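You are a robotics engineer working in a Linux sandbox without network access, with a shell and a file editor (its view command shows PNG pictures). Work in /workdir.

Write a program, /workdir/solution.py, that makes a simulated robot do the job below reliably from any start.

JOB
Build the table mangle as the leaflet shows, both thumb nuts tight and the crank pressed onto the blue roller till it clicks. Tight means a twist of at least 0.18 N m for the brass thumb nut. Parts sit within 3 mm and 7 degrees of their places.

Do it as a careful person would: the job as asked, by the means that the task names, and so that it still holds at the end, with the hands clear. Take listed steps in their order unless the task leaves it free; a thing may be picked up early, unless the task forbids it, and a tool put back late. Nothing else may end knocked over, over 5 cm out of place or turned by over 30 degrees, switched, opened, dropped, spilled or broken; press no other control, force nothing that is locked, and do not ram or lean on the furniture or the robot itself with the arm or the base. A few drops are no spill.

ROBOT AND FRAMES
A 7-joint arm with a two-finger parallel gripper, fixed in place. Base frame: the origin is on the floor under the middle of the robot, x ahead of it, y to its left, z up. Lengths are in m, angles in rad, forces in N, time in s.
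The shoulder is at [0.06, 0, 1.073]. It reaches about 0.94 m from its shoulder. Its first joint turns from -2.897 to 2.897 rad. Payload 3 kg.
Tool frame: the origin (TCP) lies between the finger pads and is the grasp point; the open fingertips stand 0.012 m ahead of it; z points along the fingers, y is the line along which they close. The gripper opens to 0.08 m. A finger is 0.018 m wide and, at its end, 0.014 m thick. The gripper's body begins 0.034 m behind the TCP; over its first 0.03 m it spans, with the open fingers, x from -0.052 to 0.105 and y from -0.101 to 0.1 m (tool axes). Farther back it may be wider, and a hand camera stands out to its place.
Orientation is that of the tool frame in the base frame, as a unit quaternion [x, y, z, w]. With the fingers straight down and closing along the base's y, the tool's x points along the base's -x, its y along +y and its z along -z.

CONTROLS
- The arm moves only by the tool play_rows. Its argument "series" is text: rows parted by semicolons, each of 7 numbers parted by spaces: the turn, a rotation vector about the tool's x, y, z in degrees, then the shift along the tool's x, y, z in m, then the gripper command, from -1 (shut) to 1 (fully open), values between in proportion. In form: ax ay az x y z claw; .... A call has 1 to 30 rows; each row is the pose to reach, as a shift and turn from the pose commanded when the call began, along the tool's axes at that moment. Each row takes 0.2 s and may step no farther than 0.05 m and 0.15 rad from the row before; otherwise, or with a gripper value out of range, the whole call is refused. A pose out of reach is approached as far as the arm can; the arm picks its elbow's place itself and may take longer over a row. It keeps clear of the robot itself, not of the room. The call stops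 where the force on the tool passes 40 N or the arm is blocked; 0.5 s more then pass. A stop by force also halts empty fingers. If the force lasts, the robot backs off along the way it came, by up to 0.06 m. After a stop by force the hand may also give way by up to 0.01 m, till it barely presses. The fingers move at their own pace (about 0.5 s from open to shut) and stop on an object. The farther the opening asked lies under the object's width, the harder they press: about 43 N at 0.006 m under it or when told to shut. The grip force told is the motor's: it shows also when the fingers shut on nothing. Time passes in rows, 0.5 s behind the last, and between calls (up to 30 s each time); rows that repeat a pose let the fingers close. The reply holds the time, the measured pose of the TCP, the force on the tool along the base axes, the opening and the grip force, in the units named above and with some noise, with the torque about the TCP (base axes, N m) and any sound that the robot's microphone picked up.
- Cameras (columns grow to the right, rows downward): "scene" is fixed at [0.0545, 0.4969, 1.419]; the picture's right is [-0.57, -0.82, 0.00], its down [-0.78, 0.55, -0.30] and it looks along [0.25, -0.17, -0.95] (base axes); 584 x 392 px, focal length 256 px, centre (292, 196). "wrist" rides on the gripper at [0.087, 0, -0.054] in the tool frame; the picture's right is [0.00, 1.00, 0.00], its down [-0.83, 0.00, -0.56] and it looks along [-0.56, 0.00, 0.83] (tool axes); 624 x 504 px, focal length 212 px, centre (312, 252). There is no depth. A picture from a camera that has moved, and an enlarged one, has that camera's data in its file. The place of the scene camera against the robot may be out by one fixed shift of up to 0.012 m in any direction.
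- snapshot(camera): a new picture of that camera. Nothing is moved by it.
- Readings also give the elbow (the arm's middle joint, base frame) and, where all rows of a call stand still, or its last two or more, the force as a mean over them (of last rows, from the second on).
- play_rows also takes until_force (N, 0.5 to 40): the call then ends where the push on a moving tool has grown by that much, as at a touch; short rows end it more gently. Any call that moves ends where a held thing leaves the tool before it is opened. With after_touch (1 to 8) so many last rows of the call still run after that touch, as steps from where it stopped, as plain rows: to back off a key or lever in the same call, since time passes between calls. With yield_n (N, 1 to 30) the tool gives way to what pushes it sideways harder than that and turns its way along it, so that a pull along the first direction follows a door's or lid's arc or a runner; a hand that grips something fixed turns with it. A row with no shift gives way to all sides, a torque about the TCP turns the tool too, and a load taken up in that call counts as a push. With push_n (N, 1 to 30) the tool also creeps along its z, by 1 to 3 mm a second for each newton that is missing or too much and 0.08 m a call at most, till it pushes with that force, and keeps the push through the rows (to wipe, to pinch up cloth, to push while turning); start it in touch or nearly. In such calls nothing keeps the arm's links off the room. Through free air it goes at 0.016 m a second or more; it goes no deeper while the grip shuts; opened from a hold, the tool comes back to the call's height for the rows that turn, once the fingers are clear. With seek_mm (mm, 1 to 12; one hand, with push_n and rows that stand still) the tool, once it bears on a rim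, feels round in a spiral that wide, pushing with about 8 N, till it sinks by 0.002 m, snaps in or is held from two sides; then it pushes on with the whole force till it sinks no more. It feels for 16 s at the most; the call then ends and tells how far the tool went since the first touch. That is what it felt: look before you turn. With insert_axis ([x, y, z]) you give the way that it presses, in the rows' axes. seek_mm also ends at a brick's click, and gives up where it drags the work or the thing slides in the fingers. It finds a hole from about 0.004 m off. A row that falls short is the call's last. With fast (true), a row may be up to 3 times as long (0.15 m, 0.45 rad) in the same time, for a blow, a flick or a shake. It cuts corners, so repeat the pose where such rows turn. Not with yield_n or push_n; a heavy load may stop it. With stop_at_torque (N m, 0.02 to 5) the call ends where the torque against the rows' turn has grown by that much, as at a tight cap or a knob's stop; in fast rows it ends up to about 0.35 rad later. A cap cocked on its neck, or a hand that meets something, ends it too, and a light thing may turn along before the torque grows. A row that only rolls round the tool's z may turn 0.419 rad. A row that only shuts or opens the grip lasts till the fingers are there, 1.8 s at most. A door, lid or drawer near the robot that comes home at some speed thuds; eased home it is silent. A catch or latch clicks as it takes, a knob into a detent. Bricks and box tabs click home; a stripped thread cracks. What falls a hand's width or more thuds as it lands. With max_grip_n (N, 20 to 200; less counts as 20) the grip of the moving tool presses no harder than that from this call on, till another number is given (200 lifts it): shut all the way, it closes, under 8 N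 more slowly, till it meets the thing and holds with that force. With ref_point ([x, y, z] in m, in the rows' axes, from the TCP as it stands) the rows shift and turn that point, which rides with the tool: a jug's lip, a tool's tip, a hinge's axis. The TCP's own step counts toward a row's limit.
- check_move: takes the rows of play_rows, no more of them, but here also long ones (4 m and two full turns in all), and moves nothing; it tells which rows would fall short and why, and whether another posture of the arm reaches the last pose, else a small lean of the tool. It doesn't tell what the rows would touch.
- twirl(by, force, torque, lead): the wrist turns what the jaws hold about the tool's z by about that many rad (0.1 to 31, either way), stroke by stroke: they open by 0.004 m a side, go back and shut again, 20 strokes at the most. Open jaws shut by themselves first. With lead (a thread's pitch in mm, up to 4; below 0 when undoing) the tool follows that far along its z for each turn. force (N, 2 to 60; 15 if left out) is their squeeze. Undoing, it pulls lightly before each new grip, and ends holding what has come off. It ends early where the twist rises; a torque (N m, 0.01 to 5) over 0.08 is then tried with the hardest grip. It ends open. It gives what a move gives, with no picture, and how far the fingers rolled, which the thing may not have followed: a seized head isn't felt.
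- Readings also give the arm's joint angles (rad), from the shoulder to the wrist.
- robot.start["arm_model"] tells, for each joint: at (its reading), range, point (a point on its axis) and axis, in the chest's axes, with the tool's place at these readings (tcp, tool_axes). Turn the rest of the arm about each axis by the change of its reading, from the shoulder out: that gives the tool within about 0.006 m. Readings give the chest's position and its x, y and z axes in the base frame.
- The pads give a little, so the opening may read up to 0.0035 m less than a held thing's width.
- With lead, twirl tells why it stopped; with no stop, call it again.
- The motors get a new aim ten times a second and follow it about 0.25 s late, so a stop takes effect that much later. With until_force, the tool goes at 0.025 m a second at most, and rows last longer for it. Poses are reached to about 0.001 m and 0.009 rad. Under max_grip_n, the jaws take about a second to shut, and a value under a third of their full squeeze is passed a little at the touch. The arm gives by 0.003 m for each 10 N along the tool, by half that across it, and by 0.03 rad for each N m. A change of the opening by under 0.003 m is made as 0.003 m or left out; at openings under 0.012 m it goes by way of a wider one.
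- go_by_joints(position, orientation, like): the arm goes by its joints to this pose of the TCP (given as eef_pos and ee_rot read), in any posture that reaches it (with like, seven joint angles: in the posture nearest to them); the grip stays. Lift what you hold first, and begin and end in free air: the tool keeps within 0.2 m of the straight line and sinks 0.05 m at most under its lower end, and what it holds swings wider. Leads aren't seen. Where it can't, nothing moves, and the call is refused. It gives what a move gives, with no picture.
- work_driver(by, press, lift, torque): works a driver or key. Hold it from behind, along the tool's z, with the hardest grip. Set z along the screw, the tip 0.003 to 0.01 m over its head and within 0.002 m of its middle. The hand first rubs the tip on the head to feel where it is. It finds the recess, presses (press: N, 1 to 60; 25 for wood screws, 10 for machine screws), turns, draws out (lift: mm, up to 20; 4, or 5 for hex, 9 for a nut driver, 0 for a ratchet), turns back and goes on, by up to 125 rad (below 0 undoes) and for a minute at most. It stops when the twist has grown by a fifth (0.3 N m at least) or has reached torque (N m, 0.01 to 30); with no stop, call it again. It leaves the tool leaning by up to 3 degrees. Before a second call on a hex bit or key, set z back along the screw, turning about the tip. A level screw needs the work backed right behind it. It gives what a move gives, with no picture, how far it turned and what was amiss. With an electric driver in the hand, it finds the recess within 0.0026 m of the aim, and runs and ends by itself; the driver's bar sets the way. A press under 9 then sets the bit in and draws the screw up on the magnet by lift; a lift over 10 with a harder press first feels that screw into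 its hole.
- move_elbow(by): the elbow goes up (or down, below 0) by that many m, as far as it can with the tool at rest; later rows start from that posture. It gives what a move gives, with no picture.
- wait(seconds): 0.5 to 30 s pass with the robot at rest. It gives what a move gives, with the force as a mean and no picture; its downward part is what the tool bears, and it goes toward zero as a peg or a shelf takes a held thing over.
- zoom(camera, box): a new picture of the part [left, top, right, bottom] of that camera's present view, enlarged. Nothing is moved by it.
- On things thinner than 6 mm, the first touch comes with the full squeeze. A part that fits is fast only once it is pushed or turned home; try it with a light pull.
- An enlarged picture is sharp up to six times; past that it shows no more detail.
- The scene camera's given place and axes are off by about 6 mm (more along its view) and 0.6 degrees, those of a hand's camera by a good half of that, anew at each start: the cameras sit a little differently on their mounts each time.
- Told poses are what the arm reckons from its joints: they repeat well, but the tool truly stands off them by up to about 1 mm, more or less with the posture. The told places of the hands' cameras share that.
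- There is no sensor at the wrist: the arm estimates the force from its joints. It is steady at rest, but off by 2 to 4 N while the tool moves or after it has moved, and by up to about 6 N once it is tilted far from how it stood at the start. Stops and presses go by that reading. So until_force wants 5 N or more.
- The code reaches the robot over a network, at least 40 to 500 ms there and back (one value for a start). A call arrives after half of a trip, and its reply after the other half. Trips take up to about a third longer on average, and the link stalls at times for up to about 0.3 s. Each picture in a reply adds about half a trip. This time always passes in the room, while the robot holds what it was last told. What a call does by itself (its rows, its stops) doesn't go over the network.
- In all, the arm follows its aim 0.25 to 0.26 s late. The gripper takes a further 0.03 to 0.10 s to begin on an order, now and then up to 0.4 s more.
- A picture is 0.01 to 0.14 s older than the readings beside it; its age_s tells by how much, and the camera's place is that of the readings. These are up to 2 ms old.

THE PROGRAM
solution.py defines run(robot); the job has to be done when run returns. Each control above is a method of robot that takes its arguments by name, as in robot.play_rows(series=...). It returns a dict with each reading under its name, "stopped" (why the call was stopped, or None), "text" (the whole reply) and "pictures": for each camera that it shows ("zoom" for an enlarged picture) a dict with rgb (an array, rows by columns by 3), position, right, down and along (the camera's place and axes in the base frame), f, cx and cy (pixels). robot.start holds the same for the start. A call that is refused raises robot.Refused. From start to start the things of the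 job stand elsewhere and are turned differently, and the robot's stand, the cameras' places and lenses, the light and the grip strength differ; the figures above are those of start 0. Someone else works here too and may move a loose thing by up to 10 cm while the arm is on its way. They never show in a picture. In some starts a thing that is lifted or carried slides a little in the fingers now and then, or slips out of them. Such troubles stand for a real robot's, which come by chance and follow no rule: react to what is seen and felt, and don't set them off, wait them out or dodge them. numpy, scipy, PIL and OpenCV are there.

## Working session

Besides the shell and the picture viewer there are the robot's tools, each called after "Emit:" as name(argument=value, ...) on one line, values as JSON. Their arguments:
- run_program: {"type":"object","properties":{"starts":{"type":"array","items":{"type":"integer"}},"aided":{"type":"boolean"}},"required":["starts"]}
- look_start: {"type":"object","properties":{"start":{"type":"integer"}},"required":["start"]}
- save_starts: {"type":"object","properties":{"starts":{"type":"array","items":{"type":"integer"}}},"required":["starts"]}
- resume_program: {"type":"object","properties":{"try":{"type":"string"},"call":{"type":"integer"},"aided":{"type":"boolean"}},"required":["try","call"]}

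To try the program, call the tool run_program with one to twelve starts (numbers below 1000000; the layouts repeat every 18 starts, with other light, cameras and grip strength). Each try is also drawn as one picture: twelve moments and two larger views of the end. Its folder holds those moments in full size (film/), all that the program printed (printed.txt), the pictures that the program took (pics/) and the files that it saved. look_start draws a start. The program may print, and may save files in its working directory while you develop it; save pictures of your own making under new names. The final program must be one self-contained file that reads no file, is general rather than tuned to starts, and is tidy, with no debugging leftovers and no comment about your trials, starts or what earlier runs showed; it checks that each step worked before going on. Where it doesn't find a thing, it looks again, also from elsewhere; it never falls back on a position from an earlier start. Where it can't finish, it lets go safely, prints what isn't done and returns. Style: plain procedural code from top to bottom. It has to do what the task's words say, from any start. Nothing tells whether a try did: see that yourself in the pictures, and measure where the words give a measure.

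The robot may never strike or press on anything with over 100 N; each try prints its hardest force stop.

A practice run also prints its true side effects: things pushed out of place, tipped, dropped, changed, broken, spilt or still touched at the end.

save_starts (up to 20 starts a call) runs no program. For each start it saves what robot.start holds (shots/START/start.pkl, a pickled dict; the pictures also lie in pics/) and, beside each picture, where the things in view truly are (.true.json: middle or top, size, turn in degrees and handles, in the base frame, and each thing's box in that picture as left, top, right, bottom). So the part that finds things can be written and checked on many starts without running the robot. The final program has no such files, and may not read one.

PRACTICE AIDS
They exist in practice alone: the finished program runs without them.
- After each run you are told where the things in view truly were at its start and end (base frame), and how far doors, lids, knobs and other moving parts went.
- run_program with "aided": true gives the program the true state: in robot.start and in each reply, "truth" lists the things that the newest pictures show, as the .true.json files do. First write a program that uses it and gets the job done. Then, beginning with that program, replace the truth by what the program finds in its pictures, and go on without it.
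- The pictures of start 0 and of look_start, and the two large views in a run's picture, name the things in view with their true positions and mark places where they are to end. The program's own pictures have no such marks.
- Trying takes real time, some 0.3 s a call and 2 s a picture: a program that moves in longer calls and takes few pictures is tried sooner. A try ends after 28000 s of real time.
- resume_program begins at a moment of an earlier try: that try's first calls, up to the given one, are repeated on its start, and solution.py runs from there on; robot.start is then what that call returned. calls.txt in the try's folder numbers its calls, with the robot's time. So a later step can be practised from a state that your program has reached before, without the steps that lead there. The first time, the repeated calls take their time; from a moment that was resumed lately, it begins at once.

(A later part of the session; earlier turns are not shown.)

```bash
cd /workdir && cat src/60_look.py src/70_grip.py
```

```text
# ---------------------------------------------------------------- looking

def pointing_down(yaw, tilt=0):
    """Fingers down, the camera's side toward the heading yaw; a tilt above zero lifts the camera's side."""
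    return turn(Z, yaw) @ turn(X, 180) @ turn(Y, tilt)


def extent(name, T):
    return apply(T, SHAPES[name]["box"])


def some_points(part):
    skin = SHAPES[part.name]["skin"]
    return apply(part.T, skin[::1 + len(skin) // 40])


def in_sight(points, tool, but=None):
    """The share of the points that nothing hides from the hand's camera."""
    return 1 - hidden(points, (tool @ CAMERA)[:3, 3], standing(but)[:-1]).mean()


def look_at(spot, radius, part=None, unlike=None):
    """Two pictures of a spot's surroundings, from two places a little apart that show most of the part there;
    none where the camera cannot get there. Unlike is a view from whose side they are not to be taken."""
    points = spot + box((-radius, radius), (-radius, radius), (-8, 12)) * MM
    targets = some_points(part) if part else spot + box((-8, 8), (-8, 8), (6,)) * MM
    options = []
    for height in np.array([0, 45, 110]) + max(140, 1.6 * radius):
        for slant in 22, 40:
            for yaw in range(0, 360, 30):
                eye = pose(spot) @ turn(Z, yaw) @ shift(height * np.tan(np.radians(slant)), 0, height)
                if unlike is None or unit(unlike.camera[:2, 3] - spot[:2]) @ eye[:2, 0] < 0.2:
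                    pair = [eye @ shift(y=side * 0.28 * height) @ pointing_down(0) @ pose(-CAMERA[:3, 3]) for side in ENDS]
                    options.append(SimpleNamespace(cost=height + 3 * slant, pair=pair))
    joints, margins = elbow_up([option.pair for option in options])
    for option, q, margin in zip(options, joints[::2], margins.reshape(-1, 2).min(1)):
        option.cost += 25 * abs(q[6] - state.joints[6]) + 400 * max(0, 0.22 - margin) if margin > 0.08 else np.inf
    best, least = None, np.inf
    for option in sorted(options, key=lambda option: option.cost):
        if option.cost >= least:
            break
        cost = option.cost + 300 * sum(1 - in_sight(targets, tool, part) for tool in option.pair)
        if cost < least and all(free_room(tool) > 22 and room_above(tool) > 10 for tool in option.pair):
            best, least = option, cost
    views = []
    for tool in sorted(best.pair if best else [], key=lambda tool: distance(tool, state.aim)[0]):
        travel(tool)
        views.append(photo(points, 0))
    return views


def find_frame():
    """Looks down on the bench till the frame shows, then measures it and the camera's mount from three sides."""
    bench = bench_heading(state.robot.start["pictures"])
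    for aside, out in (0, 440), (18, 390), (-18, 390), (0, 480), (40, 310), (-40, 310):
        above = pose(state.shoulder) @ turn(Z, bench + aside) @ shift(out, 0, 50) @ pointing_down(180, out / 20 - 12)
        glide(above)
        view = photo(apply(above, box((-900, 900), (-900, 900), (100,)) * MM))
        guesses = [T for _, T in search(ROUGH_FRAME, frame_guesses(view), view, 4, 50, 6)]
        if not guesses:
            continue
        rough, share, _ = best_fit(FRAME, guesses, [view], trust(30, (0.3, 0.3, 8)), (14, 12, 10, 8, 6, 6))
        log('overview', bench, aside, share)  # dev
        if share > 0.6 and measure_frame(pose(rough[:3, 3]) @ turn(Z, heading(rough[:, 0]))):
            state.board, view.camera = state.frame, view.told @ state.mount
            return find_leaflet(view)
    raise Trouble("the mangle's frame was not found")


def measure_frame(rough):
    facing = heading(state.shoulder - rough[:3, 3])
    front = heading(-rough[:, 1])
    front += 180 * (np.cos(np.radians(front - facing)) < 0)
    frame_views, pad_views = [], []
    for side in 0, -70, 70:
        tool = pose(rough[:3, 3]) @ turn(Z, front) @ shift(15, 1.6 * side, 290) @ pointing_down(side)
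        if not in_reach(tool):
            return False
        glide(tool)
        frame_views.append(photo(apply(rough, FRAME["corners"]), 8 if side else 22))
        if side:
            set_opening(70 if side < 0 else 30)
            pad_views.append(photo(apply(state.tool, hand_shapes(round(state.width))[0]["corners"]), 8))
            state.opening = FULL_OPENING
        else:
            guesses = [raised(rough, z) @ shift(y=-9) @ turn(Z, half + yaw) @ shift(y=9)
                       for z in range(-36, 37, 9) for half in (0, 180) for yaw in range(-6, 7, 2)]
            guesses = [T for _, T in search(ROUGH_FRAME, guesses, frame_views[0], 2, 30, 4)]
            rough, share, _ = best_fit(FRAME, guesses, frame_views, trust(20, (1, 1, 5)), (6, 4, 3, 2, 1.5))
            if share < 0.6:
                return False
    state.frame = rough
    return calibrate(frame_views, pad_views) > 0.5


def find_leaflet(view):
    """Measures where the leaflet stands, for the hand to keep clear of it; looks again from elsewhere if need be."""
    guesses = [state.board @ shift(x, y, -BOARD_HEIGHT) @ turn(Z, yaw)
               for x in range(-140, 221, 40) for y in range(70, 211, 20) for yaw in range(-24, 25, 3)]
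    for aside in 0, -130, 130, 0:
        found = [T for _, T in search(LEAFLET, guesses, view, 4, 16, 40)] or guesses[:1]
        T, share, _ = best_fit(LEAFLET, found, [view], trust((30, 30, 0.3), (0.1, 0.1, 8)), (14, 12, 10, 8, 6, 6),
                               [(FRAME, state.frame)])
        log('leaflet %.2f' % share, g6(T, state.frame), on_board(T[:3, 3]))  # dev
        if share > 0.7:
            state.leaflet = [(LEAFLET_STAND, T)]
            return
        glide(state.board @ shift(aside, -120, 330) @ pointing_down(-90, 10))
        view = photo(apply(state.board, box((-400, 450), (0, 300), (0, 260)) * MM))
    raise Trouble("the leaflet, which the hand has to keep clear of, was not found")


def survey_views(aside):
    """Three overlapping pictures of the whole board from above; the camera stands aside by so many millimetres."""
    views = []
    for x in sorted((-270, 30, 320), reverse=bool(on_board(state.tool[:3, 3])[0] > 30)):
        tools = [state.board @ shift(x * inward + aside, y, 360) @ pointing_down(-90, tilt) @ pose(-CAMERA[:3, 3])
                 for inward, y, tilt in ((1, -160, 20), (1, -170, 10), (0.85, -190, 0), (0.7, -220, 0))]
        travel(next((tool for tool in tools if in_reach(tool)), tools[-1]))
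        views.append(photo(apply(state.board, box((x - 225, x + 225), (-335, 110), (0,)) * MM), 0))
        views[-1].odd = standing_out(views[-1])
    return views

# ---------------------------------------------------------------- taking hold of parts and putting them down

HOVER = 38
STAND_OFF = 10


def around(count):
    return [turn(Z, 180 * k / count)[:3, 0] for k in range(count)]


def grip_spots(part):
    """Where a part can be gripped from above: (point, line of closing, width, tilts of the tool, cost)."""
    name = part.name
    slight, wide = (0, 8, 16, -8, -16, 26), (0, 10, -10, 15, -15, 25, -25, -30, 35, 46)
    if name == "gutter":
        if part.T[2, 2] < 0:
            return [((x, 0, 4), Y, 55.4, wide, 0) for x in (60, -60, 80, -80)]
        return ([((x, 0, 20), Y, 55.4, slight, abs(x) / 10) for x in (0, 20, -20, 39, -39, 47, -47)]
                + [((x, s * 26.5, 17), Y, 3, slight, 20) for s in ENDS for x in (0, 39, -39)]
                + [((s * 90.5, y, 17), X, 3, wide, 20 + abs(y) / 4) for s in ENDS for y in (0, 12, -12)])
    if name.endswith("roller"):
        return [((x, 0, 0), Y, 38, slight, abs(x) / 5) for x in (0, 12, -12, 22, -22, 31, -31, 47, -47)]
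    if name == "top bar":
        return ([((x, 0, 22.5), Y, 13.8, slight, abs(x) / 5) for x in (0, 12, -12, 22, -22, 31, -31)]
                + [((x, 0, 4), Y, 58, slight, 30 + abs(x) / 5) for x in (0, 40, -40)]
                + [((x, s * 24, 4), Z, 7.8, slight, 30 + abs(x) / 5) for s in ENDS for x in (0, 40, -40)])
    if name.endswith("bearing"):
        peg = [((0, 0, 28.7), X, 9, (0, 10, -10, 15, -15), 0)] if name == "black bearing" else []
        return peg + [((0, y, 7), X, 23, wide, abs(y)) for y in (0, 3, -3)] + [((0, 0, 7), Y, 27.8, wide, 12)]
    if name == "spring":
        return [((0, 0, z), axis, 17.2, wide, cost) for z, cost in ((21, 3), (18, 0), (12, 10)) for axis in around(8)]
    if name == "thumb nut":
        return [((0, 0, 10.5), turn(Z, 15)[:3, :3] @ axis, 25, wide, 0) for axis in around(6)]
    if name == "crank":
        return [((x, 0, 0), Y, 22, tilts, 5 - x + cost) for x in (1, 3, 5)
                for tilts, cost in (((-16, -22, -28), 0), ((0, 16, 22, 28), 25))] + [((48, 58, 0), Y, 18.7, wide, 60)]
    if lean_of(name, part.T) < 30:
        return [((x, 0, 53), Y, 43.8, slight, abs(x) / 5) for x in (0, 30, -30)]
    return [((s * 65, 0, z), X, 16, wide + (-38,), abs(z - 25) / 2) for s in ENDS for z in (25, 14, 8)]


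def squared_up(held, point, axis):
    """How a part lies in the hand once the jaws have closed on it along an axis through a point."""
    across = held[:3, :3] @ axis
    spot = apply(held, np.array(point) * MM)
    straight = Rotation.align_vectors([Y * np.sign(across[1])], [across])[0].as_matrix()
    return pose(spot * [1, 0, 1], straight) @ pose(-spot) @ held


def grip_at(part, tool, point, axis, width, cost, back=Z):
    return SimpleNamespace(tool=tool, point=point, axis=axis, width=width, cost=cost, back=back,
                           held=squared_up(inv(tool) @ part.T, point, axis))


def within_reach(grips):
    """Those grips that the arm reaches, the plainest first. A grip that has failed twice is left out."""
    if not grips:
        return []
    joints, margins = reach_margins([(grip.tool, raised(grip.tool, HOVER), pose(grip.back * HOVER * MM) @ grip.tool)
                                     for grip in grips])
    margins = margins.reshape(-1, 3).min(1)
    for grip, q, margin in zip(grips, joints[::3], margins):
        grip.cost += abs(q[6] - 0.8) + 30 * max(0, 0.2 - margin)
        alike = [T for T in state.failed if distance(grip.tool, T)[0] < 6 and abs(grip.tool[:3, 1] @ T[:3, 1]) > 0.95]
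        failures = sum(distance(grip.tool, T)[1] < 12 for T in alike)
        grip.cost += 30 * (len(alike) + failures) if margin > 0.08 and failures < 2 else np.inf
    return sorted((grip for grip in grips if grip.cost < np.inf), key=lambda grip: grip.cost)


def too_low(tool, opening):
    """By how many millimetres the tool has to rise for the fingertips to keep off the ground."""
    tips = apply(tool, hand_shapes(round(opening))[0]["corners"])
    return max(0, (ground_at(tips, 2) - tips[:, 2]).max() / MM + 2.3)


def top_grips(part):
    """Ways to take a part from above as it lies. The hand may go some way with a slope of the line of closing,
    and may roll a little round a roller. The gutter is best measured with the camera over its nearer end."""
    grips = []
    for point, axis, width, tilts, cost in grip_spots(part):
        across = part.T[:3, :3] @ axis
        slope = 90 - tilt_of(across)
        rolls = (0, 4, -4) if part.name.endswith("roller") else {0, np.clip(slope, -20, 20) * (abs(slope) > 8)}
        if part.name == "spring":
            rolls, tilts = (0,) * int(abs(slope) < 12), (0,) if lean_of(part.name, part.T) < 5 and point[2] > 12 else tilts
        for roll, tilt, side in product(rolls, tilts, (90, -90)):
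            if abs(slope - roll) < np.degrees(np.arcsin(min(0.55, 13 / width))):
                upright = pose(apply(part.T, np.array(point) * MM)) @ turn(np.cross(across, Z), roll)
                tool = upright @ pointing_down(heading(across) + side, tilt)
                rise = too_low(tool, width + (24 if roll else 6))
                awkward = cost + abs(tilt) / 4 + abs(roll) / 2 + abs(slope - roll) / 3 + 4 * max(0, rise - 10)
                if part.name == "gutter" and (part.T[:3, :3] @ point) @ tool[:3, 0] < 0:
                    awkward += 8
                back = -tool[:3, 2] if part.name == "feed shelf" else upright[:3, 2]
                grips.append(grip_at(part, raised(tool, rise), point, axis, width, awkward, back))
    return within_reach(grips)


def leg_grips(shelf):
    """Ways to take the feed shelf by a leg, from the side: in its place the rollers leave no room above it."""
    grips = []
    for side, end, (yaw, z) in product(TWO_WAYS, ENDS, ((25, 29), (12, 27), (0, 26))):
        leg = side @ shift(end * 65, 0, z)
        held_at = leg @ turn(Z, end * yaw) @ shift(y=-6) @ pointing_down(90, 62)
        tool = shelf.T @ held_at
        if tilt_of(-tool[:3, 2]) < 68 and not too_low(tool, 36):
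            grips.append(grip_at(shelf, tool, leg[:3, 3] / MM, held_at[:3, 1], 16, 25 - yaw, -tool[:3, 2]))
    return within_reach(grips)


def pick_room(part, grip):
    """Sets how far the jaws open for a grip, and gives the hand's clearance on the way in to it.
    A grip from which the part does not show well counts as tighter."""
    tools = [pose(grip.back * mm * MM) @ grip.tool for mm in (0, 6, 12, 21, 30, HOVER)]
    palm, options = least_room(PALM, grip.tool, placed([part])), []
    for play in 7, 4:
        opening = grip.width + 2 * play
        own = [least_room(hand_shapes(round(opening))[1], tool, placed([part])) for tool in tools]
        around_it = [hand_room(tool, opening, part) for tool in tools[:1] + tools[2::3]]
        options.append((min(play, palm, *around_it, 0.6 + 1.2 * min(own[1:])) * (own[0] >= 0), opening))
    room, grip.opening = max(options)
    if room < 1:
        return 0
    if least_room(hand_shapes(round(grip.width))[1], grip.tool, standing(part)) < 0.5 or not approachable(tools[-1]):
        return 0
    return max(min(room, 2), room - 8 * (1 - in_sight(some_points(part), grip.tool, part)))


def best_of(options, room_for, enough):
    """The option with the least cost, where each millimetre of room short of enough costs dearly."""
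    best, least = None, np.inf
    for option in sorted(options, key=lambda option: option.cost):
        if option.cost >= least:
            break
        room = room_for(option)
        cost = option.cost + 6 * max(0, enough - room)
        if room > 1 and cost < least:
            best, least = option, cost
    return best


def seat_for(held, width, step, play=0.08, but=None):
    """The step's place, among its like turns, that leaves the hand most room and the joints some play; and that room."""
    best = None, -1
    backs = [pose(-step.way * step.depth * share * MM) for share in (0, 0.5, 1)]
    backs += [pose((step.side * mm - step.way * STAND_OFF) * MM) @ backs[-1] for mm in (15, 30) if step.aside]
    tools = [[state.frame @ back @ seat @ inv(held) for back in backs] for seat in step.seats]
    joints, margins = reach_margins(tools)
    for seat, path, q, margin in zip(step.seats, tools, joints[::len(backs)], margins.reshape(-1, len(backs))):
        if margin.min() > play and tilt_of(-path[0][:3, 2]) < step.lean:
            room = min(hand_room(tool, width + 6, but) for tool in path)
            room = min(room, 12) * min(1, 0.5 + 2 * margin.min()) - 0.1 * abs(q[6] - 0.8)
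            best = max(best, (seat, room), key=lambda option: option[1])
    return best


def plan_grip(part, step):
    """A grip in which the part can be put in its place."""
    def room_for(grip):
        room = pick_room(part, grip)
        return min(room + 4, seat_for(grip.held, grip.width, step, but=part)[1]) if room > 1.5 else 0

    if part.name == "feed shelf":
        return best_of(leg_grips(part), room_for, 9)
    if lean_of(part.name, part.T) < (5 if part.name in SMALL else 10):
        return best_of(top_grips(part), room_for, 9)
    return None


def way_down(name, held, width):
    """How to hold the tool to set a held part down on the origin, and what that costs: mainly the lean left over.
    The feed shelf would topple from a lean, so it is laid on its side where it cannot be stood up."""
    options = []
    for tilt, roll in product(range(-64, 65, 2), (0, 16, -16) if name == "top bar" else (0,)):
        tool = turn(X, roll) @ pointing_down(0, tilt)
        corners = apply(tool @ held, SHAPES[name]["corners"])
        tool = pose(-np.r_[apply(tool @ held, middle_of(name))[:2], corners[:, 2].min()]) @ tool
        fall = max(0, 1 - apply(tool, hand_shapes(round(width + 10))[1]["corners"])[:, 2].min() / MM,
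                   3 - apply(tool, PALM["corners"])[:, 2].min() / MM)
        lean = lean_of(name, tool @ held)
        if name == "feed shelf" and lean > 5:
            lean = 15 + abs(lean - SHELF_ON_SIDE)
        options.append((lean + 4 * fall + abs(tilt) / 20, raised(tool, fall)))
    return min(options, key=lambda option: option[0])


def plan_shift(part):
    """A grip in which the part can be set down elsewhere, as upright as may be."""
    grips = top_grips(part)
    for grip in grips:
        grip.cost += 1.5 * way_down(part.name, grip.held, grip.width)[0]
    return best_of(grips, lambda grip: pick_room(part, grip), 4)


def check_again(part):
    """A last look from close by, unless a neighbour hides the part. Sets its pose right and tells by how much,
    or forgets it where it is no longer there."""
    if in_sight(some_points(part), state.tool, part) < 0.5:
        return np.eye(4)
    view = photo(extent(part.name, part.T), 5)
    belief = trust((1.5, 1.5, 0.1 if part.name == "spring" else 0.7), (0.5, 0.5, 2))
    T, share, _ = fit(SHAPES[part.name], part.T, [view], belief, screens=standing(part))
    log('hover fit %.2f' % share, g6(T, part.T)); show(view, part.name, T)  # dev
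    if share < 0.45 or distance(T, part.T)[0] > 4:
        state.loose.remove(part)
        raise Trouble("the %s is no longer where it was" % part.name)
    moved, part.T = T @ inv(part.T), T
    return moved


def look_in_hand():
    """Measures how the part lies between the fingers. Once seen there it is taken to stay so,
    unless the picture clearly shows that it has swung about the line of closing, or else that it has slid."""
    held = state.held
    doubt = trust(0.05, 0.1) if held.seen else trust((1, 1, 0.2), (0.2, 0.2, 1))
    view = photo(extent(held.name, state.tool @ held.T), 16 if held.name in LARGE else 8)
    shape, screens = SHAPES[held.name], standing()
    free, reaches = trust((2, 0.2, 2), (0.6, 2, 0.6), view.tool), (3, 2, 1.5, 1, 0.7, 0.5)
    T, share, _ = fit(shape, view.tool @ held.T, [view], doubt, reaches[1:], screens)
    guesses = [view.tool @ turn(Y, a) @ held.T for a in ((-3, -1.5, 1.5, 3) if held.seen else (0,))]
    if held.name == "black bearing" and held.width < 12:
        guesses += [view.tool @ held.T @ turn(Z, a) for a in (-16, -12, -8, -4, 4, 8, 12, 16)]
    swung = best_fit(shape, guesses, [view], doubt, reaches[1:], screens)
    log('swung %.2f/%.2f' % (share, swung[1]), g6(inv(view.tool) @ swung[0], held.T))  # dev
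    if swung[1] > share + 0.06:
        T, share, _ = swung
    for along, down, swings in ((-3, 0, 3), (0, 3), (-8, 0, 8)), (range(-10, 11, 4), (0, 4, 8, 12), range(-60, 61, 10)):
        guesses = [view.tool @ shift(x, 0, z) @ turn(Y, a) @ held.T for x in along for z in down for a in swings]
        if len(guesses) > 20:
            guesses = sorted(guesses, key=lambda guess: -fit(shape, guess, [view], free, (3, 2))[1])[:8]
        slid = best_fit(shape, guesses, [view], free, reaches, screens)
        log('in hand %.2f/%.2f w %.1f' % (share, slid[1], state.width), g6(inv(view.tool) @ T, held.T), g6(inv(view.tool) @ slid[0], held.T))  # dev
        if slid[1] > share + 0.14:
            T, share, _ = slid
        if share > 0.55:
            break
    show(view, held.name, T)  # dev
    if share < 0.35:
        raise Trouble("the %s does not lie in the hand as it should" % held.name)
    held.T, held.seen = inv(view.tool) @ T, True


def close_on(tool, back, width):
    """Feels the open hand in to a pose and shuts it on something of that width."""
    state.way_back = back, state.aim
    move(pose(back * (HOVER - 8) * MM) @ tool, step=15)
    left = feel(tool, -back, 8, HOVER)
    if left > 5:
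        state.unfound = None
        raise Trouble("the fingers met something on their way in")
    if state.reply["stopped"]:
        move(pose(back * 1.5 * MM) @ state.aim)
    opening = state.opening
    set_opening(0)
    log('gripped w %.1f of %.1f F' % (state.width, width), state.force.round(1), g6(state.tool, tool))  # dev
    if not -4 < state.width - width < 2.5:
        set_opening(opening)
        state.unfound = None
        raise Trouble("the jaws did not close on the part as they should")


def pick(part, grip):
    log('grip', part.name, np.round(grip.point), grip.axis, 'tilt %.0f' % np.degrees(np.arcsin(grip.tool[2, 0])), grip.opening)  # dev
    state.opening = grip.opening
    state.failed.append(grip.tool)
    travel(pose(grip.back * HOVER * MM) @ grip.tool, [grip.tool, raised(grip.tool, 1.5 * HOVER)])
    close_on(check_again(part) @ grip.tool, grip.back, grip.width)
    state.failed.clear()
    state.loose.remove(part)
    state.held = SimpleNamespace(name=part.name, width=grip.width, mishaps=0, seen=False,
                                 T=squared_up(inv(state.tool) @ part.T, grip.point, grip.axis))
    state.way_back = Z, raised(state.aim, HOVER)
    if in_sight(some_points(part), state.tool) > 0.7:
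        look_in_hand()
    draw_back()


def let_go(play=3):
    """Opens the jaws a little; gives the part as it was left."""
    held, state.held = state.held, None
    part = Part(held.name, state.tool @ held.T)
    set_opening(held.width + 2 * play)
    return part


def levelled(name, T):
    """A part as it comes to rest on the board when it is let go in a pose."""
    T = right_way_up(name, T)
    rolls = (0, 180) if name == "crank" else (0, *TOPPLED.get(name, ()))
    up = min(((T @ turn(X, -roll))[:3, 2] for roll in rolls), key=tilt_of)
    R = Rotation.align_vectors([Z], [up])[0].as_matrix() if tilt_of(up) < 45 else np.eye(3)
    return resting(name, pose(R=R) @ T, apply(T, middle_of(name)))


def free_places(held):
    """Tool poses that set the held part down on a free spot of the board, the handiest first."""
    drop = way_down(held.name, held.T, held.width)[1]
    spots = apply(state.board, box(range(-350, 420, 30), range(-240, 0, 30), (0,)) * MM)
    taken = np.vstack([apply(T, shape["skin"][::5]) for shape, T in standing()])
    room = np.array([np.linalg.norm(taken[:, :2] - spot[:2], axis=1).min() / MM for spot in spots])
    tools = np.array([pose(spot) @ turn(Z, yaw) @ drop for spot in spots[room > 40] for yaw in range(0, 360, 30)])
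    joints, margins = reach_margins(tools)
    costs = (np.linalg.norm(tools[:, :2, 3] - state.aim[:2, 3], axis=1) / MM / 8 + 5 * np.abs(joints[:, 6] - 0.8)
             - 100 * np.minimum(margins, 0.35) - np.repeat(np.minimum(room[room > 40], 40 + 1.3 * radius_of(held.name)), 12))
    return [tools[k] for k in np.argsort(costs) if margins[k] > 0.1]


def spot_for(held):
    """Where to set the held part down: if it can be, so that it can be taken to its place from there."""
    step = next(step for step in STEPS if step.name == held.name)
    hand = [PALM, hand_shapes(round(held.width + 10))[1]]
    fair = []
    for tool in free_places(held):
        part = Part(held.name, levelled(held.name, tool @ held.T))
        if (all(distance(tool, failed)[0] > 50 for failed in state.failed)
                and ground_at(extent(part.name, part.T)).min() == state.board[2, 3] and in_reach(raised(tool, 2 * HOVER))
                and least_room(SHAPES[part.name], part.T, standing()) > 18
                and all(least_room(shape, tool, standing()) > 10 for shape in hand) and approachable(raised(tool, 20))
                and keeps_clear(raised(tool, 160), [raised(tool, 20)], 7)):
            state.loose.append(part)
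            handy = plan_grip(part, step)
            state.loose.remove(part)
            if handy:
                return tool
            fair.append(tool)
            if len(fair) > 40:
                break
    if not fair:
        raise Trouble("there is no free spot for the %s" % held.name)
    return fair[0]


def set_down_at(tool):
    """Lowers the held part toward a pose of the tool till it stands, and leaves it there."""
    state.way_back = Z, state.aim
    if feel(tool, -Z, 7, HOVER) > 4:
        state.unfound = None
    part = let_go(5)
    state.loose.append(Part(part.name, levelled(part.name, part.T)))
    back_out(HOVER)


def put_down():
    tool = spot_for(state.held)
    log('put down', state.held.name, on_board(tool[:3, 3]), 'tilt %.0f' % np.degrees(np.arcsin(tool[2, 0])), 'lean %.0f' % lean_of(state.held.name, tool @ state.held.T))  # dev
    state.failed.append(tool)
    travel(raised(tool, 20), [tool, tool @ shift(z=-HOVER)])
    state.failed.clear()
    set_down_at(tool)


def in_the_way(part):
    """A neighbour without which the part could be taken."""
    others = [other for other in state.loose if other is not part]
    for other in sorted(others, key=lambda other: np.linalg.norm(centre_of(other) - centre_of(part)))[:5]:
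        state.loose.remove(other)
        grip = plan_shift(part)
        state.loose.append(other)
        if grip and plan_shift(other):
            return other
    raise Trouble("the hand cannot get at the %s" % part.name)


def shelf_in_mind(part):
    """The feed shelf is tall and tippy: before the hand goes down near it, it is looked at. Tells whether it is there."""
    return all(locate(other) for other in list(state.loose) if other is not part and other.name == "feed shelf"
               and np.linalg.norm(centre_of(other) - centre_of(part)) < 0.32)


def fetch(step):
    """Finds a part for the step and takes it; one that lies badly, or is in the way, is first set down elsewhere."""
    for _ in range(6):
        if missing() != state.unfound or all(part.name != step.name for part in state.loose):
            survey()
        parts = [part for part in state.loose if part.name == step.name]
        if not parts:
            raise Trouble("no %s was found" % step.name)
        part = min(parts, key=lambda part: (lean_of(part.name, part.T) // 5, -on_board(centre_of(part))[0]))
        if not (locate(part) and shelf_in_mind(part)):
            continue
        if grip := plan_grip(part, step):
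            return pick(part, grip)
        if not (grip := plan_shift(part)):
            part = in_the_way(part)
            grip = locate(part) and plan_shift(part)
        if grip:
            pick(part, grip)
            put_down()
    raise Trouble("the %s could not be laid handy" % step.name)
```

```bash
cd /workdir && cat src/80_build.py; cat dev/devlib.py; cat dev/sp_data.py
```

```text
# ---------------------------------------------------------------- putting parts in

TIGHT = 0.18
TWO_WAYS = [np.eye(4), turn(Z, 180)]
ANY_WAY = [turn(Z, yaw) for yaw in range(0, 360, 15)]


def frame_from_here(marks, frame):
    """The frame's pose as the hand's camera sees it round the marks, free of the arm's own errors."""
    view = photo(apply(state.frame, marks * MM), 6)
    screens = placed(state.built) + [(SHAPES[state.held.name], view.tool @ state.held.T)]
    belief, reaches = trust(0.7, 0.1), (2.5, 2, 1.5, 1, 0.7, 0.7)
    T, share, _ = fit(FRAME, frame, [view], belief, reaches, screens)
    if share < 0.7:
        guesses = [frame @ shift(*offset) for offset in product((-1.5, 0, 1.5), repeat=3)]
        shifted = best_fit(FRAME, guesses, [view], belief, reaches, screens)
        if shifted[1] > max(share + 0.15, 0.65):
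            log('frame shifted %.2f' % share)  # dev
            T, share, _ = shifted
    centre = pose(marks.mean(0) * MM); log('frame here %.2f' % share, g6(inv(state.frame) @ T @ centre, centre)); show(view, FRAME, T)  # dev
    return T if share > 0.4 else frame


def bring_near(step):
    """Carries the held part to where its way in begins, or in front of that, and makes sure of how it lies in the hand.
    Gives the tool's poses at the seat and at the beginning of the way in, both counted from the frame."""
    held = state.held
    for _ in range(4):
        seat, room = seat_for(held.T, held.width, step, 0.045)
        log('seat room %.1f' % room)  # dev
        if room < 0.5:
            raise Trouble("the hand has no room to put the %s in as it holds it" % step.name)
        seat = seat @ inv(held.T)
        ways_in = [shift(z=mm) @ pose(-step.way * (step.depth + STAND_OFF) * MM) @ seat for mm in range(0, 61, 15)]
        front = state.frame @ pose(step.side * step.aside * MM)
        way_in = next((tool for tool in ways_in if not step.aside or free_room(front @ tool) > 5), ways_in[-1])
        carry_to(front @ way_in, [state.frame @ way_in, state.frame @ seat])
        before = held.T
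        look_in_hand()
        if max(distance(before, held.T)) < 2:
            return seat @ before @ inv(held.T), way_in @ before @ inv(held.T)
    raise Trouble("the %s keeps sliding in the fingers" % step.name)


def slide_in(goal, way):
    """Feels the held part level along a way to a pose. Where it meets something, it is tried a little to each side.
    Gives the shift that got it there."""
    left = None
    for mm in 0, 3, -3, 6, -6:
        aside = pose(np.cross(way, Z) * mm * MM)
        if mm:
            move(pose(-way * (left + 6) * MM) @ aside @ goal, step=5)
        left = feel(aside @ goal, way, 7)
        if left < 2:
            log('SLID IN', mm) if mm else None  # dev
            return aside
        move(pose(-way * (left + 6) * MM) @ aside @ goal, step=10)
    raise Trouble("the %s met something in front of its place" % state.held.name)


def line_up(step):
    """Brings the held part to its way in and measures it against the frame; gives the tool's pose at the seat."""
    seat, way_in = bring_near(step)
    x, _, z = step.place[:3, 3] / MM
    marks = box((x - 15, x + 15), (-30, 30), (90, 160)) if x else box((-110, 110), (-30, 30), (10, 160))
    frame, aside = state.frame, np.eye(4)
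    if step.aside:
        frame = frame_from_here(marks if z > 50 else box((-110, 110), (-70, 0), (10, 60)), frame)
        move(frame @ pose(step.side * step.aside * MM) @ way_in)
        state.way_back = frame[:3, :3] @ step.side, state.aim
        aside = slide_in(frame @ way_in, -frame[:3, :3] @ step.side)
    state.way_back = -state.frame[:3, :3] @ step.way, state.aim
    return aside @ frame_from_here(marks, frame) @ seat


def work_in(seated, step, enough):
    """Feels the held part along its way to the seat till it is within so many millimetres. Where it catches, it is
    tried a little to each side, first to the side that it is pushed to; a long part is first drawn clear, as it may
    hang on its far end. One that stops just short of the seat again and again is home, and merely lies lower in the
    fingers than was thought."""
    way = state.frame[:3, :3] @ step.way
    sides = np.array([Y, np.cross(step.way, Y)]) @ state.frame[:3, :3].T
    beyond = 0 if step.early else 1.5
    for k, aside in enumerate([(0, 0), (1, 0), (-1, 0), (1.8, 0), (0, 1), (0, -1), (-1.8, 0)]):
        goal = pose((aside @ sides + beyond * way) * MM) @ seated
        if k:
            move(pose(-way * back * MM) @ goal, step=5)
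        left = feel(goal, way, step.force, max(12, step.depth / 5))
        if left - beyond < enough + 0.4 * k and not wrenched():
            log('WENT IN', step.name, k, ((aside @ sides) @ state.frame[:3, :3]).round(1), 'tool x', (state.aim[:3, 0] @ state.frame[:3, :3]).round(1)) if k else None  # dev
            return
        if not k:
            sides *= np.where(sides @ state.force < 0, -1, 1)[:, None]
        back = 5 + max(left, step.depth if step.name in LARGE else 0)
        move(pose(-way * back * MM) @ goal, step=10)
    raise Trouble("the %s did not go in" % step.name)


def lower_in(step):
    """Lets the held part down into its place and leaves it there."""
    work_in(line_up(step), step, 2)
    shelf = step.name == "feed shelf"
    state.built.append(Part(step.name, raised(let_go(5 if shelf else 3).T, -step.early)))
    if shelf:
        back_out(45)
    draw_back()


def twist_after_turn():
    """Turns the tool on clockwise by a little, and gives the twist about the vertical that the arm then feels."""
    play([state.aim @ turn(Z, 4)] * 2)
    return state.reply["ft_torque"][2]


def tighten(over_nut):
    """Twirls the nut under the tool down its stud, then turns it on with the hardest grip till it bears a twist
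    well over that asked for. The jaws open right then, before they ride over the nut's corners and push it back."""
    for _ in range(3):
        for _ in range(4):
            reply = note(state.robot.twirl(by=31, torque=0.3, lead=1))
            state.aim, state.opening = state.tool, state.width
            log('twirl', reply['stopped'], reply.get('fingers rolled'), on_board(state.tool[:3, 3]))  # dev
            if reply["stopped"]:
                break
        move(pose(over_nut, state.aim[:3, :3]) @ turn(Z, np.clip(np.degrees(-0.5 - state.joints[6]), -170, 170)), step=2)
        idle = np.mean([twist_after_turn() for _ in range(6)][1:])
        set_opening(0)
        twists = []
        while len(twists) < 24 and (len(twists) < 3 or np.mean(twists[-3:]) < 1.6 * TIGHT):
            twists.append(twist_after_turn() - idle)
        log('TWIST idle %.2f' % idle, np.round(twists, 2), 'w %.1f' % state.width, state.heard)  # dev
        set_opening(37)
        if np.mean(twists[-3:]) >= 1.6 * TIGHT:
            return True
    return False


def screw_on(step):
    """Sets the held nut on its stud, searching round where it meets the stud's tip, and turns it till it is tight."""
    seated = line_up(step)
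    if feel(seated, -Z, 8) > 1.5:
        play([state.aim] * 2, push_n=8, seek_mm=3)
        log('seek', state.reply['stopped'], g6(inv(state.frame) @ state.tool, inv(state.frame) @ seated))  # dev
    if (state.tool - seated)[2, 3] > 4 * MM:
        raise Trouble("the thumb nut did not go onto its stud")
    state.built.append(Part(step.name, raised(state.tool @ state.held.T, -step.early)))
    state.held = None
    if not tighten(at_height(state.tool, seated[2, 3] - (step.early - 0.5) * MM)[:3, 3]):
        state.faults.append("a thumb nut did not get tight")
    draw_back()


def press_on(step):
    """Slides the held crank onto the blue roller's shaft and presses till it clicks. The roller, which gives way
    to the push, is drawn back to the middle, and the crank is left to sink till it hangs."""
    seated = line_up(step)
    way = state.frame[:3, :3] @ step.way
    state.heard = ""
    work_in(seated, step, 3)
    for _ in range(16):
        if "snap" in state.heard or "click" in state.heard:
            break
        play([pose(way * MM) @ state.aim] * 2)
        log('press', on_board(state.tool[:3, 3]), state.force @ state.frame[:3, :3], state.heard)  # dev
    else:
        raise Trouble("the crank did not click")
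    state.built.append(Part(step.name, seated @ state.held.T))
    state.held, width = None, state.held.width
    play(line(state.aim, pose(way * ((seated - state.aim)[:3, 3] @ way)) @ state.aim, 2))
    set_opening(width + 6)
    back_out(60)
    note(state.robot.wait(seconds=25))


# ---------------------------------------------------------------- the leaflet's steps

def step_for(name, place, turns, depth, fasten=lower_in, early=0, way=-Z, lean=40, aside=0, side=-Y, force=11):
    """A step: the part's place in the frame, its like turns there, and how far before it the way in begins. The part
    is let go early by so much, and comes to its way in level from a side, from so far aside."""
    seats = [pose(-way * early * MM) @ place @ T for T in turns]
    return SimpleNamespace(name=name, place=place, seats=seats, depth=depth, fasten=fasten, early=early, way=way,
                           lean=lean, aside=aside, side=side, force=force)


STEPS = [
    step_for("gutter", shift(z=12), TWO_WAYS, 15, early=2, aside=75),
    *[step_for("brass bearing", shift(s * UPRIGHT_X, 0, 30), TWO_WAYS, 38, early=67) for s in ENDS],
    step_for("plain roller", shift(z=51), TWO_WAYS, 95),
    step_for("blue roller", shift(z=89), TWO_WAYS[:1], 57),
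    *[step_for("black bearing", shift(s * UPRIGHT_X, 0, 96), TWO_WAYS, 39) for s in ENDS],
    *[step_for("spring", shift(s * UPRIGHT_X, 0, 110), ANY_WAY, 25) for s in ENDS],
    step_for("top bar", shift(z=POST_TOP), TWO_WAYS, 26, aside=70),
    *[step_for("thumb nut", shift(s * UPRIGHT_X, -s * STUD_Y, 142), ANY_WAY, 11, screw_on, early=6, lean=2) for s in ENDS],
    step_for("crank", shift(124.5, 0, 89), [np.eye(4), turn(X, 180)], 18, press_on, way=-X, aside=45, side=X,
             force=8),
    step_for("feed shelf", shift(0, -52.5, 12), TWO_WAYS, 18, lean=70, aside=48, force=8),
]
BLUE_ROLLER = [step.name for step in STEPS].index("blue roller")


def measure(part, step):
    """Looks how a part sits in the frame, from a second side if it seems amiss. Gives its offset from its place in
    the frame's millimetres and how many degrees it is askew, or None where it does not show there."""
    views, found = [None], None
    for _ in range(2):
        views = look_at(centre_of(part), radius_of(part.name) + (22 if part.name in SMALL else 0), part, views[0])
        if not views:
            break
        frame, share = frame_in(views, (4, 3, 2, 1.5, 1, 0.7))
        if share < 0.3 or distance(frame @ step.place, state.frame @ step.place)[0] > 2.5:
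            log('frame in doubt %.2f' % share, g6(frame @ step.place, state.frame @ step.place))  # dev
            follow_frame()
            frame, share = frame_in(views, (4, 3, 2, 1.5, 1, 0.7))
        seen = frame @ inv(state.frame)
        screens = [(FRAME, frame)] + [(SHAPES[other.name], seen @ other.T) for other in state.built if other is not part]
        guesses, belief = [seen @ part.T, frame @ step.place], trust(2, 3)
        if part.name == "crank":
            guesses = [frame @ step.place @ turn(X, angle) for angle in range(-180, 1, 10)]
        elif part.name.endswith("roller"):
            guesses = [frame @ shift(x) @ step.place for x in (-3, 0, 3)]
        elif part.name == "gutter":
            belief = trust((2, 2, 0.3), (0.5, 0.5, 3))
        elif part.name == "spring":
            guesses, belief = [frame @ shift(z=z) @ step.place for z in (0, 10)], trust((2, 2, 0.03), 3)
        shape, reaches = SHAPES[part.name], (3, 2, 1.5, 1, 0.7, 0.5)
        T, share, _ = best_fit(shape, guesses, views, belief, reaches, screens)
        if share < 0.65 and part.name in ("top bar", "feed shelf"):
            caught = [raised(frame @ step.place, z) @ turn(Z, yaw) @ turn(Y, pitch)
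                      for z in (6, 10, 14, 18) for yaw in range(-6, 7, 2) for pitch in range(-6, 7, 2)]
            caught = [slid for _, slid in search(shape, caught, views[0], 1.5, 10, 12)]
            T, share, _ = best_fit(shape, [T] + caught, views, belief, reaches, screens)
        built_log(part, step, inv(frame) @ T, share, views, T, frame)  # dev
        if share > (0.45 if part.name in ("spring", "crank") else 0.56):
            part.T, found = inv(seen) @ T, offset_of(inv(frame) @ T, step)
            if sits_well(found, 2.8):
                break
    return found


def offset_of(T, step):
    point = middle_of(step.name) * (step.name != "crank")
    axes = [0] if step.name == "crank" or step.name.endswith("roller") else [2] if len(step.seats) > 2 else [0, 2]
    askew = max(np.degrees(np.arccos(min(1, abs(T[:3, k] @ step.place[:3, k])))) for k in axes)
    return (apply(T, point) - apply(step.place, point)) / MM, askew


def grip_in_frame(part, tools, width, opening):
    """Shuts the jaws on a part that is built in, in the roomiest of the tool's poses; gives that pose."""
    tools = [tool for tool in tools if in_reach(tool, tool @ shift(z=-HOVER))]
    tool = max(tools, key=lambda tool: least_room(PALM, tool, standing()), default=None)
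    if tool is None or least_room(PALM, tool, standing()) < 0:
        raise Trouble("the hand cannot get at the %s" % part.name)
    state.opening = opening
    travel(tool @ shift(z=-1.5 * HOVER), [tool])
    close_on(tool, -tool[:3, 2], width)
    return tool


def slide_roller(part, mm):
    """Slides a roller along its axis, holding it by its body, or by the crank's hub once that is on."""
    by_hub = any(other.name == "crank" for other in state.built)
    z, width = on_board(part.T[:3, 3])[2], 22 if by_hub else 38
    places = [(-31, 0, 0), (31, 180, 0), (-39, 0, -8), (39, 180, -8)]
    if by_hub:
        places = [(127.5 - mm, yaw, tilt) for yaw, tilt in ((180, 22), (180, 28), (0, -28), (0, -34))]
    grip_in_frame(part, [state.frame @ shift(x, 0, z + 3 * by_hub) @ pointing_down(yaw, tilt) for x, yaw, tilt in places],
                  width, width + 12)
    ease_to(pose(state.frame[:3, 0] * mm * MM) @ state.tool)
    set_opening(width + 12)
    draw_back()


def off_its_peg(step):
    """Looks straight down on a step's spring. Gives by how many millimetres, along the rollers, it stands off its
    bearing's peg and off its place in the frame; noughts where the picture does not tell."""
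    top = state.frame @ step.place @ shift(z=24)
    tools = [top @ shift(z=115) @ pointing_down(yaw) @ pose(-CAMERA[:3, 3]) for yaw in range(0, 360, 30)]
    travel(min(tools, key=lambda tool: distance(tool, state.aim)[1] + 1000 * (not in_reach(tool))))
    view = photo(apply(top, box((-12, 12), (-16, 16), (-24, 0)) * MM), 3)
    frame = frame_in([view], (3, 2, 1.5, 1, 0.7))[0]
    rocked = [frame @ step.place @ shift(z=-13) @ turn(X, degrees) @ shift(z=-1) for degrees in (-5, 0, 5)]
    bearing, share, _ = best_fit(SHAPES["black bearing"], rocked, [view], trust((1, 1, 0.05), (0.05, 0.05, 3)),
                                 (1.5, 1, 0.7, 0.5), [(FRAME, frame), (SHAPES["spring"], frame @ step.place)])
    guesses = [bearing @ shift(*offset) for offset in box((-1, 0, 1), (-1, 0, 1), (14,))]
    coil, coil_share, _ = best_fit(TOP_COIL, guesses, [view], trust((2, 2, 0.05), 0.05), (1, 0.7, 0.5, 0.4))
    log('PEG %.2f %.2f' % (share, coil_share), ((inv(bearing) @ coil)[:2, 3] / MM).round(2), 'bearing', g6(inv(frame) @ bearing @ shift(z=14), step.place)[:3], 'coil', (apply(inv(frame) @ coil, [0, 0, .021]) / MM).round(1)); show(view, TOP_COIL, coil); show(view, 'black bearing', bearing, 1)  # dev
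    return [(inv(T) @ coil)[0, 3] / MM * (min(share, coil_share) > 0.5) for T in (bearing, frame @ step.place)]


def centre_spring(number):
    """A spring has play on its peg, and so has its bearing in the frame. Where the two add up,
    the spring is set back on the peg."""
    spring = state.built[number]
    for _ in range(2):
        off, in_all = off_its_peg(STEPS[number])
        if not 0.4 < abs(off) < 2.5 or in_all * np.sign(off) < 1.2:
            return
        x = apply(inv(state.frame), centre_of(spring))[0] / MM
        tool = grip_in_frame(spring, [state.frame @ shift(x, 0, 130) @ pointing_down(yaw) for yaw in (90, -90)], 17.2, 26)
        across = pose(-state.frame[:3, 0] * (off + 0.3 * np.sign(off)) * MM)
        ease_to(raised(across @ tool, 1))
        log('CENTRE spring %.1f' % off, g6(inv(state.frame) @ state.tool, inv(state.frame) @ across @ tool))  # dev
        spring.T = across @ spring.T
        set_opening(26)
        draw_back()


def centre_roller(number):
    """A roller has play along its axis and can creep; this keeps it in the middle."""
    part, step = state.built[number], STEPS[number]
    for _ in range(3):
        found = measure(part, step)
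        if found is None or abs(found[0][0]) < 1.3:
            return
        log('CENTRE', part.name, found[0])  # dev
        slide_roller(part, -found[0][0])


def confirm(number):
    """Checks that a step's part sits in its place. One that does not, or turns up elsewhere, counts as loose again."""
    part, step = state.built[number], STEPS[number]
    if step.name.endswith("roller"):
        centre_roller(number)
    if step.name == "spring":
        centre_spring(number)
    found = measure(part, step)
    if sits_well(found, 2.8) or step.fasten is not lower_in:
        return
    lacking = missing().count(step.name)
    state.built.remove(part)
    if found:
        state.loose.append(part)
    else:
        survey()
        if missing().count(step.name) > lacking:
            return state.built.append(part)
    raise Trouble("the %s does not sit as it should" % step.name)


def sits_well(found, mm):
    return found is not None and np.linalg.norm(found[0]) < mm and found[1] < 7


def after_slip(step):
    """A part that slipped out right over its place may have fallen into it, and is looked for there first."""
    part, state.slipped = state.slipped, None
    place = state.frame @ step.place
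    if part.name == step.name and np.linalg.norm((part.T - place)[:2, 3]) < 12 * MM:
        if step.fasten is lower_in:
            state.built.append(Part(step.name, place))
        elif step.fasten is screw_on:
            state.loose.append(Part(step.name, raised(place, step.early)))


def carry_out(number):
    """One step of the leaflet, tried again where something goes wrong."""
    step = STEPS[number]
    checkpoint(); log('=====', number, step.name)  # dev
    for _ in range(8):
        try:
            draw_back()
            if state.slipped:
                after_slip(step)
            if len(state.built) == number:
                mishaps = state.held.mishaps if state.held else 0
                if state.held and (mishaps > 1 or state.held.name != step.name):
                    put_down()
                if mishaps:
                    follow_frame()
                if not state.held:
                    if step.name == "black bearing":
                        centre_roller(BLUE_ROLLER)
                    fetch(step)
                step.fasten(step)
            return confirm(number)
        except (Trouble, state.robot.Refused) as trouble:
            print("Trying again: %s." % trouble)
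            if state.held:
                state.held.mishaps += 1
            log('TROUBLE', trouble); checkpoint()  # dev
    raise Trouble("the %s could not be fitted" % step.name)


def inspect():
    """A last look at all that is built, but for the springs, which are shut in under the top bar."""
    centre_roller(BLUE_ROLLER)
    for part, step in zip(state.built, STEPS):
        if step.name != "spring" and not sits_well(measure(part, step), 3):
            state.faults.append("the %s may not sit in its place" % step.name)


def clear_hand():
    """Sets down what is still held, if need be right where the hand is, and takes the hand well away."""
    for attempt in range(4):
        try:
            draw_back()
            if state.held and attempt < 3:
                put_down()
            elif state.held:
                set_down_at(at_height(state.aim, state.board[2, 3]))
            state.opening = FULL_OPENING
            return travel(state.board @ shift(0, -170, 280) @ pointing_down(-90))
        except (Trouble, state.robot.Refused) as trouble:
            print("Trying again: %s." % trouble)
    state.faults.append("the hand could not be taken away")


def begin(robot):
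    arm = {key: np.array(value) for key, value in robot.start["arm_model"].items()}
    arm["chest"] = np.array(robot.start["chest position"])
    vars(state).update(robot=robot, arm=arm, shoulder=arm["chest"] + arm["point"][0], mount=np.eye(4),
                       focal=robot.start["pictures"]["wrist"]["f"], opening=FULL_OPENING, heard="", way_back=None,
                       built=[], loose=[], leaflet=[], held=None, faults=[], surveys=0, unfound=None, slipped=None,
                       failed=[])
    note(robot.start)
    state.aim = state.tool


def run(robot):
    robot = Spy(robot)  # dev
    resume(robot) if CP else None  # dev
    if not CP:  # dev
        begin(robot)
    try:
        if not CP:  # dev
            find_frame()
        for number in range(len(state.built), len(STEPS)):
            carry_out(number)
        inspect()
    except (Trouble, robot.Refused) as trouble:
        state.faults.append(str(trouble))
    if state.leaflet:
        clear_hand()
    if len(state.built) < len(STEPS):
        state.faults.append("still to be fitted: " + ", ".join(step.name for step in STEPS[len(state.built):]))
    print("Not done: %s." % "; ".join(state.faults) if state.faults else "The mangle is built.")
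    report()  # dev

# ---- dev helpers
import json, os, time
np.set_printoptions(precision=2, suppress=True, linewidth=190)
TRUTH = []; CP = None
NAME = {'mangle gutter':'gutter','drive roller':'blue roller','coil spring':'spring','mangle top bar':'top bar','brass thumb nut':'thumb nut','black roller crank':'crank'}
def g6(A, B): d = gap(A, B); return np.r_[d[:3] / MM, np.degrees(d[3:])].round(1)
def log(*a):
    with open('log.txt', 'a') as f: print('[%d]' % getattr(state, 'calls', 0), *a, file=f)
def show(view, shape, T, back=0):
    im = view.rgb[:, :, ::-1].copy()
    if shape is not None:
        for p in edge_points(SHAPES[shape] if isinstance(shape, str) else shape, T, view, view.screens)[1]:
            cv2.circle(im, tuple(int(round(x * 8)) for x in p - .5), 7, (0, 255, 0), -1, cv2.LINE_AA, 3)
    cv2.imwrite('s%03d.jpg' % (state.calls - back), im)
def keep_view(v, name, **extra):
    cv2.imwrite(name + '.png', v.rgb[:, :, ::-1])
    json.dump(dict(position=v.told[:3,3].tolist(), right=v.told[:3,0].tolist(), down=v.told[:3,1].tolist(), along=v.told[:3,2].tolist(), f=v.f, cx=v.centre[0], cy=v.centre[1], width=state.width, **extra), open(name + '.json', 'w'))
def keep_views(views, name):
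    for i, v in enumerate(views): keep_view(v, '%s%03d_%d' % (name, state.calls, i))
    checkpoint(quiet=True)
def checkpoint(quiet=False):
    import pickle
    d = {k: getattr(state, k) for k in ('mount','frame','aim','opening','focal','arm','shoulder','grey','calls','way_back','faults','surveys','unfound','joints','failed','leaflet','board') if hasattr(state, k)}
    d.update(built=[(p.name, p.T) for p in state.built], loose=[(p.name, p.T) for p in state.loose], held=state.held, truth=TRUTH, slipped=state.slipped and (state.slipped.name, state.slipped.T))
    pickle.dump(d, open('cp%03d.pkl' % state.calls, 'wb'))
    if not quiet: log('CHECKPOINT cpu %.0f' % time.process_time())
def nearest_truth(p, name=None):
    ts = [t for t in TRUTH if t['call'] >= state.calls - 2 and t['n'] in SHAPES and name in (None, t['n'])]
    return min(ts, key=lambda t: np.linalg.norm(t['centre'] - p)) if ts else None
def seen_log(best, score, spot, views):
    p = centre_of(best) if best else spot; t = nearest_truth(p)
    log('match', best and best.name, '%.2f' % score, on_board(p).round(), best and 'lean %.0f' % lean_of(best.name, best.T), t and 'truth %s T%d %s' % (t['n'], t['tilt'], ((p - t['centre']) / MM).round(1)))
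    show(views[1], best and best.name, best and best.T)
    if not best or score < .7 or (t and t['n'] != best.name): keep_views(views, 'close')
def built_log(part, step, rel, share, views, T, frame):
    t = nearest_truth(centre_of(part), part.name); o = offset_of(rel, step); F = [u for u in TRUTH if 'frame' in u['n']]
    tr = ''
    if t and F:
        R = state.frame[:3, :3]; tr = 'truth %s T%d' % ((((np.array(t['centre']) - F[0]['centre']) @ R) / MM + [0, -9, 79] - apply(step.place, middle_of(part.name)) / MM).round(1), t['tilt'])
    log('SITS %s %.2f' % (part.name, share), o[0].round(1), '%.1f' % o[1], tr, 'frame', g6(inv(state.frame) @ frame @ step.place, step.place)[:3]); show(views[1], part.name, T)
    if share < .6: keep_views(views, 'sits')
class Spy:
    def __init__(s, r): s.r = r; s.start = r.start; s.Refused = r.Refused; state.calls = 0; s.eat(r.start)
    def eat(s, rep):
        for t in rep.get('truth') or []:
            n = NAME.get(t['name'], t['name'])
            TRUTH[:] = [u for u in TRUTH if not (u['n'] == n and (n not in SMALL or np.linalg.norm(np.subtract(u['centre'], t['centre'])) < .01))] + [dict(t, n=n, call=state.calls)]
        return rep
    def __getattr__(s, n):
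        def f(**k):
            state.calls += 1; rep = s.eat(getattr(s.r, n)(**k))
            with open('replies.txt', 'a') as g: print(state.calls, n, {a: b for a, b in k.items() if a != 'series'}, rep['text'].replace('\n', ' | ') if n != 'zoom' else '', file=g)
            if n != 'zoom':
                tail = rep['text'].split('chest axes')[-1].partition('\n')[2].replace('\n', ' | ')
                tail = ' | '.join(t for t in tail.split(' | ') if not t.startswith('stops so far'))
                if tail and n != 'twirl' and not ('until_force' in k and tail.startswith('stopped in row') and 'grown' in tail and 'heard' not in tail): log('   TEXT', tail[:200])
            return rep
        return f
def resume(robot):
    import pickle, base64
    d = pickle.loads(base64.b64decode(CP))
    vars(state).update(robot=robot, heard='', unfound=None, slipped=None, failed=[]); note(robot.start)
    TRUTH[:] = d.pop('truth', TRUTH); d.pop('joints', None)
    for k, v in d.items(): setattr(state, k, [Part(*p) for p in v] if k in ('built', 'loose') else v and Part(*v) if k == 'slipped' else v)
def report():
    log('END', state.faults, 'cpu %.0f' % time.process_time(), 't', state.reply['t'])
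exec(open('/workdir/dev/off.py').read())
import re
def cases(pattern, runs='runs/0[23][0-9]_*'):
    out=[]
    for d in sorted(glob.glob('/workdir/'+runs)):
        if not os.path.exists(d+'/log.txt') or not os.path.exists(d+'/replies.txt'): continue
        cps=sorted((int(re.search(r'cp(\d+)',f).group(1)),f) for f in glob.glob(d+'/cp*.pkl'))
        zs=[int(l.split()[0]) for l in open(d+'/replies.txt') if len(l.split())>1 and l.split()[1]=='zoom']
        files=sorted(glob.glob(d+'/pics/*zoom*.png'),key=lambda f:int(os.path.basename(f).split('_')[0]))
        if len(files)!=len(zs): continue
        seen=set()
        for l in open(d+'/log.txt'):
            m=re.match(r'\[(\d+)\] match (.*?) (\d\.\d\d) \[(.*?)\] .*truth (.*) T(\d+) \[(.*?)\]',l)
            if not m or not re.search(pattern,l): continue
            c=int(m.group(1))
            if c in seen or c not in zs: continue
            seen.add(c); k=zs.index(c); cp=[f for n,f in cps if n<=c and n>12] 
            if not cp: continue
            out.append(SimpleNamespace(run=os.path.basename(d),call=c,got=m.group(2),score=float(m.group(3)),p=np.array(m.group(4).split(),float),true=m.group(5),tilt=int(m.group(6)),delta=np.array(m.group(7).split(),float),cp=cp[-1],pics=[files[k-1][:-4],files[k][:-4]]))
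    return out
def enter(c):
    state.board=None; state.held=None; state.grey=None; state.opening=80
    restore(c.cp)
    if state.board is None: state.board=state.frame
    if not isinstance(state.leaflet,list): state.leaflet=[]
    c.spot=apply(state.board,c.p*MM); c.truth=c.spot-c.delta*MM
    state.loose=[p for p in state.loose if np.linalg.norm(centre_of(p)-c.truth)>0.015 or c.true=='feed shelf']
    views=[load(f,80) for f in c.pics]
    if state.grey is None:
        later=[pickle.load(open(f,'rb')).get('grey') for f in glob.glob(os.path.dirname(c.cp)+'/cp*.pkl')]
        state.grey=next(g for g in later if g is not None)
    return views
```

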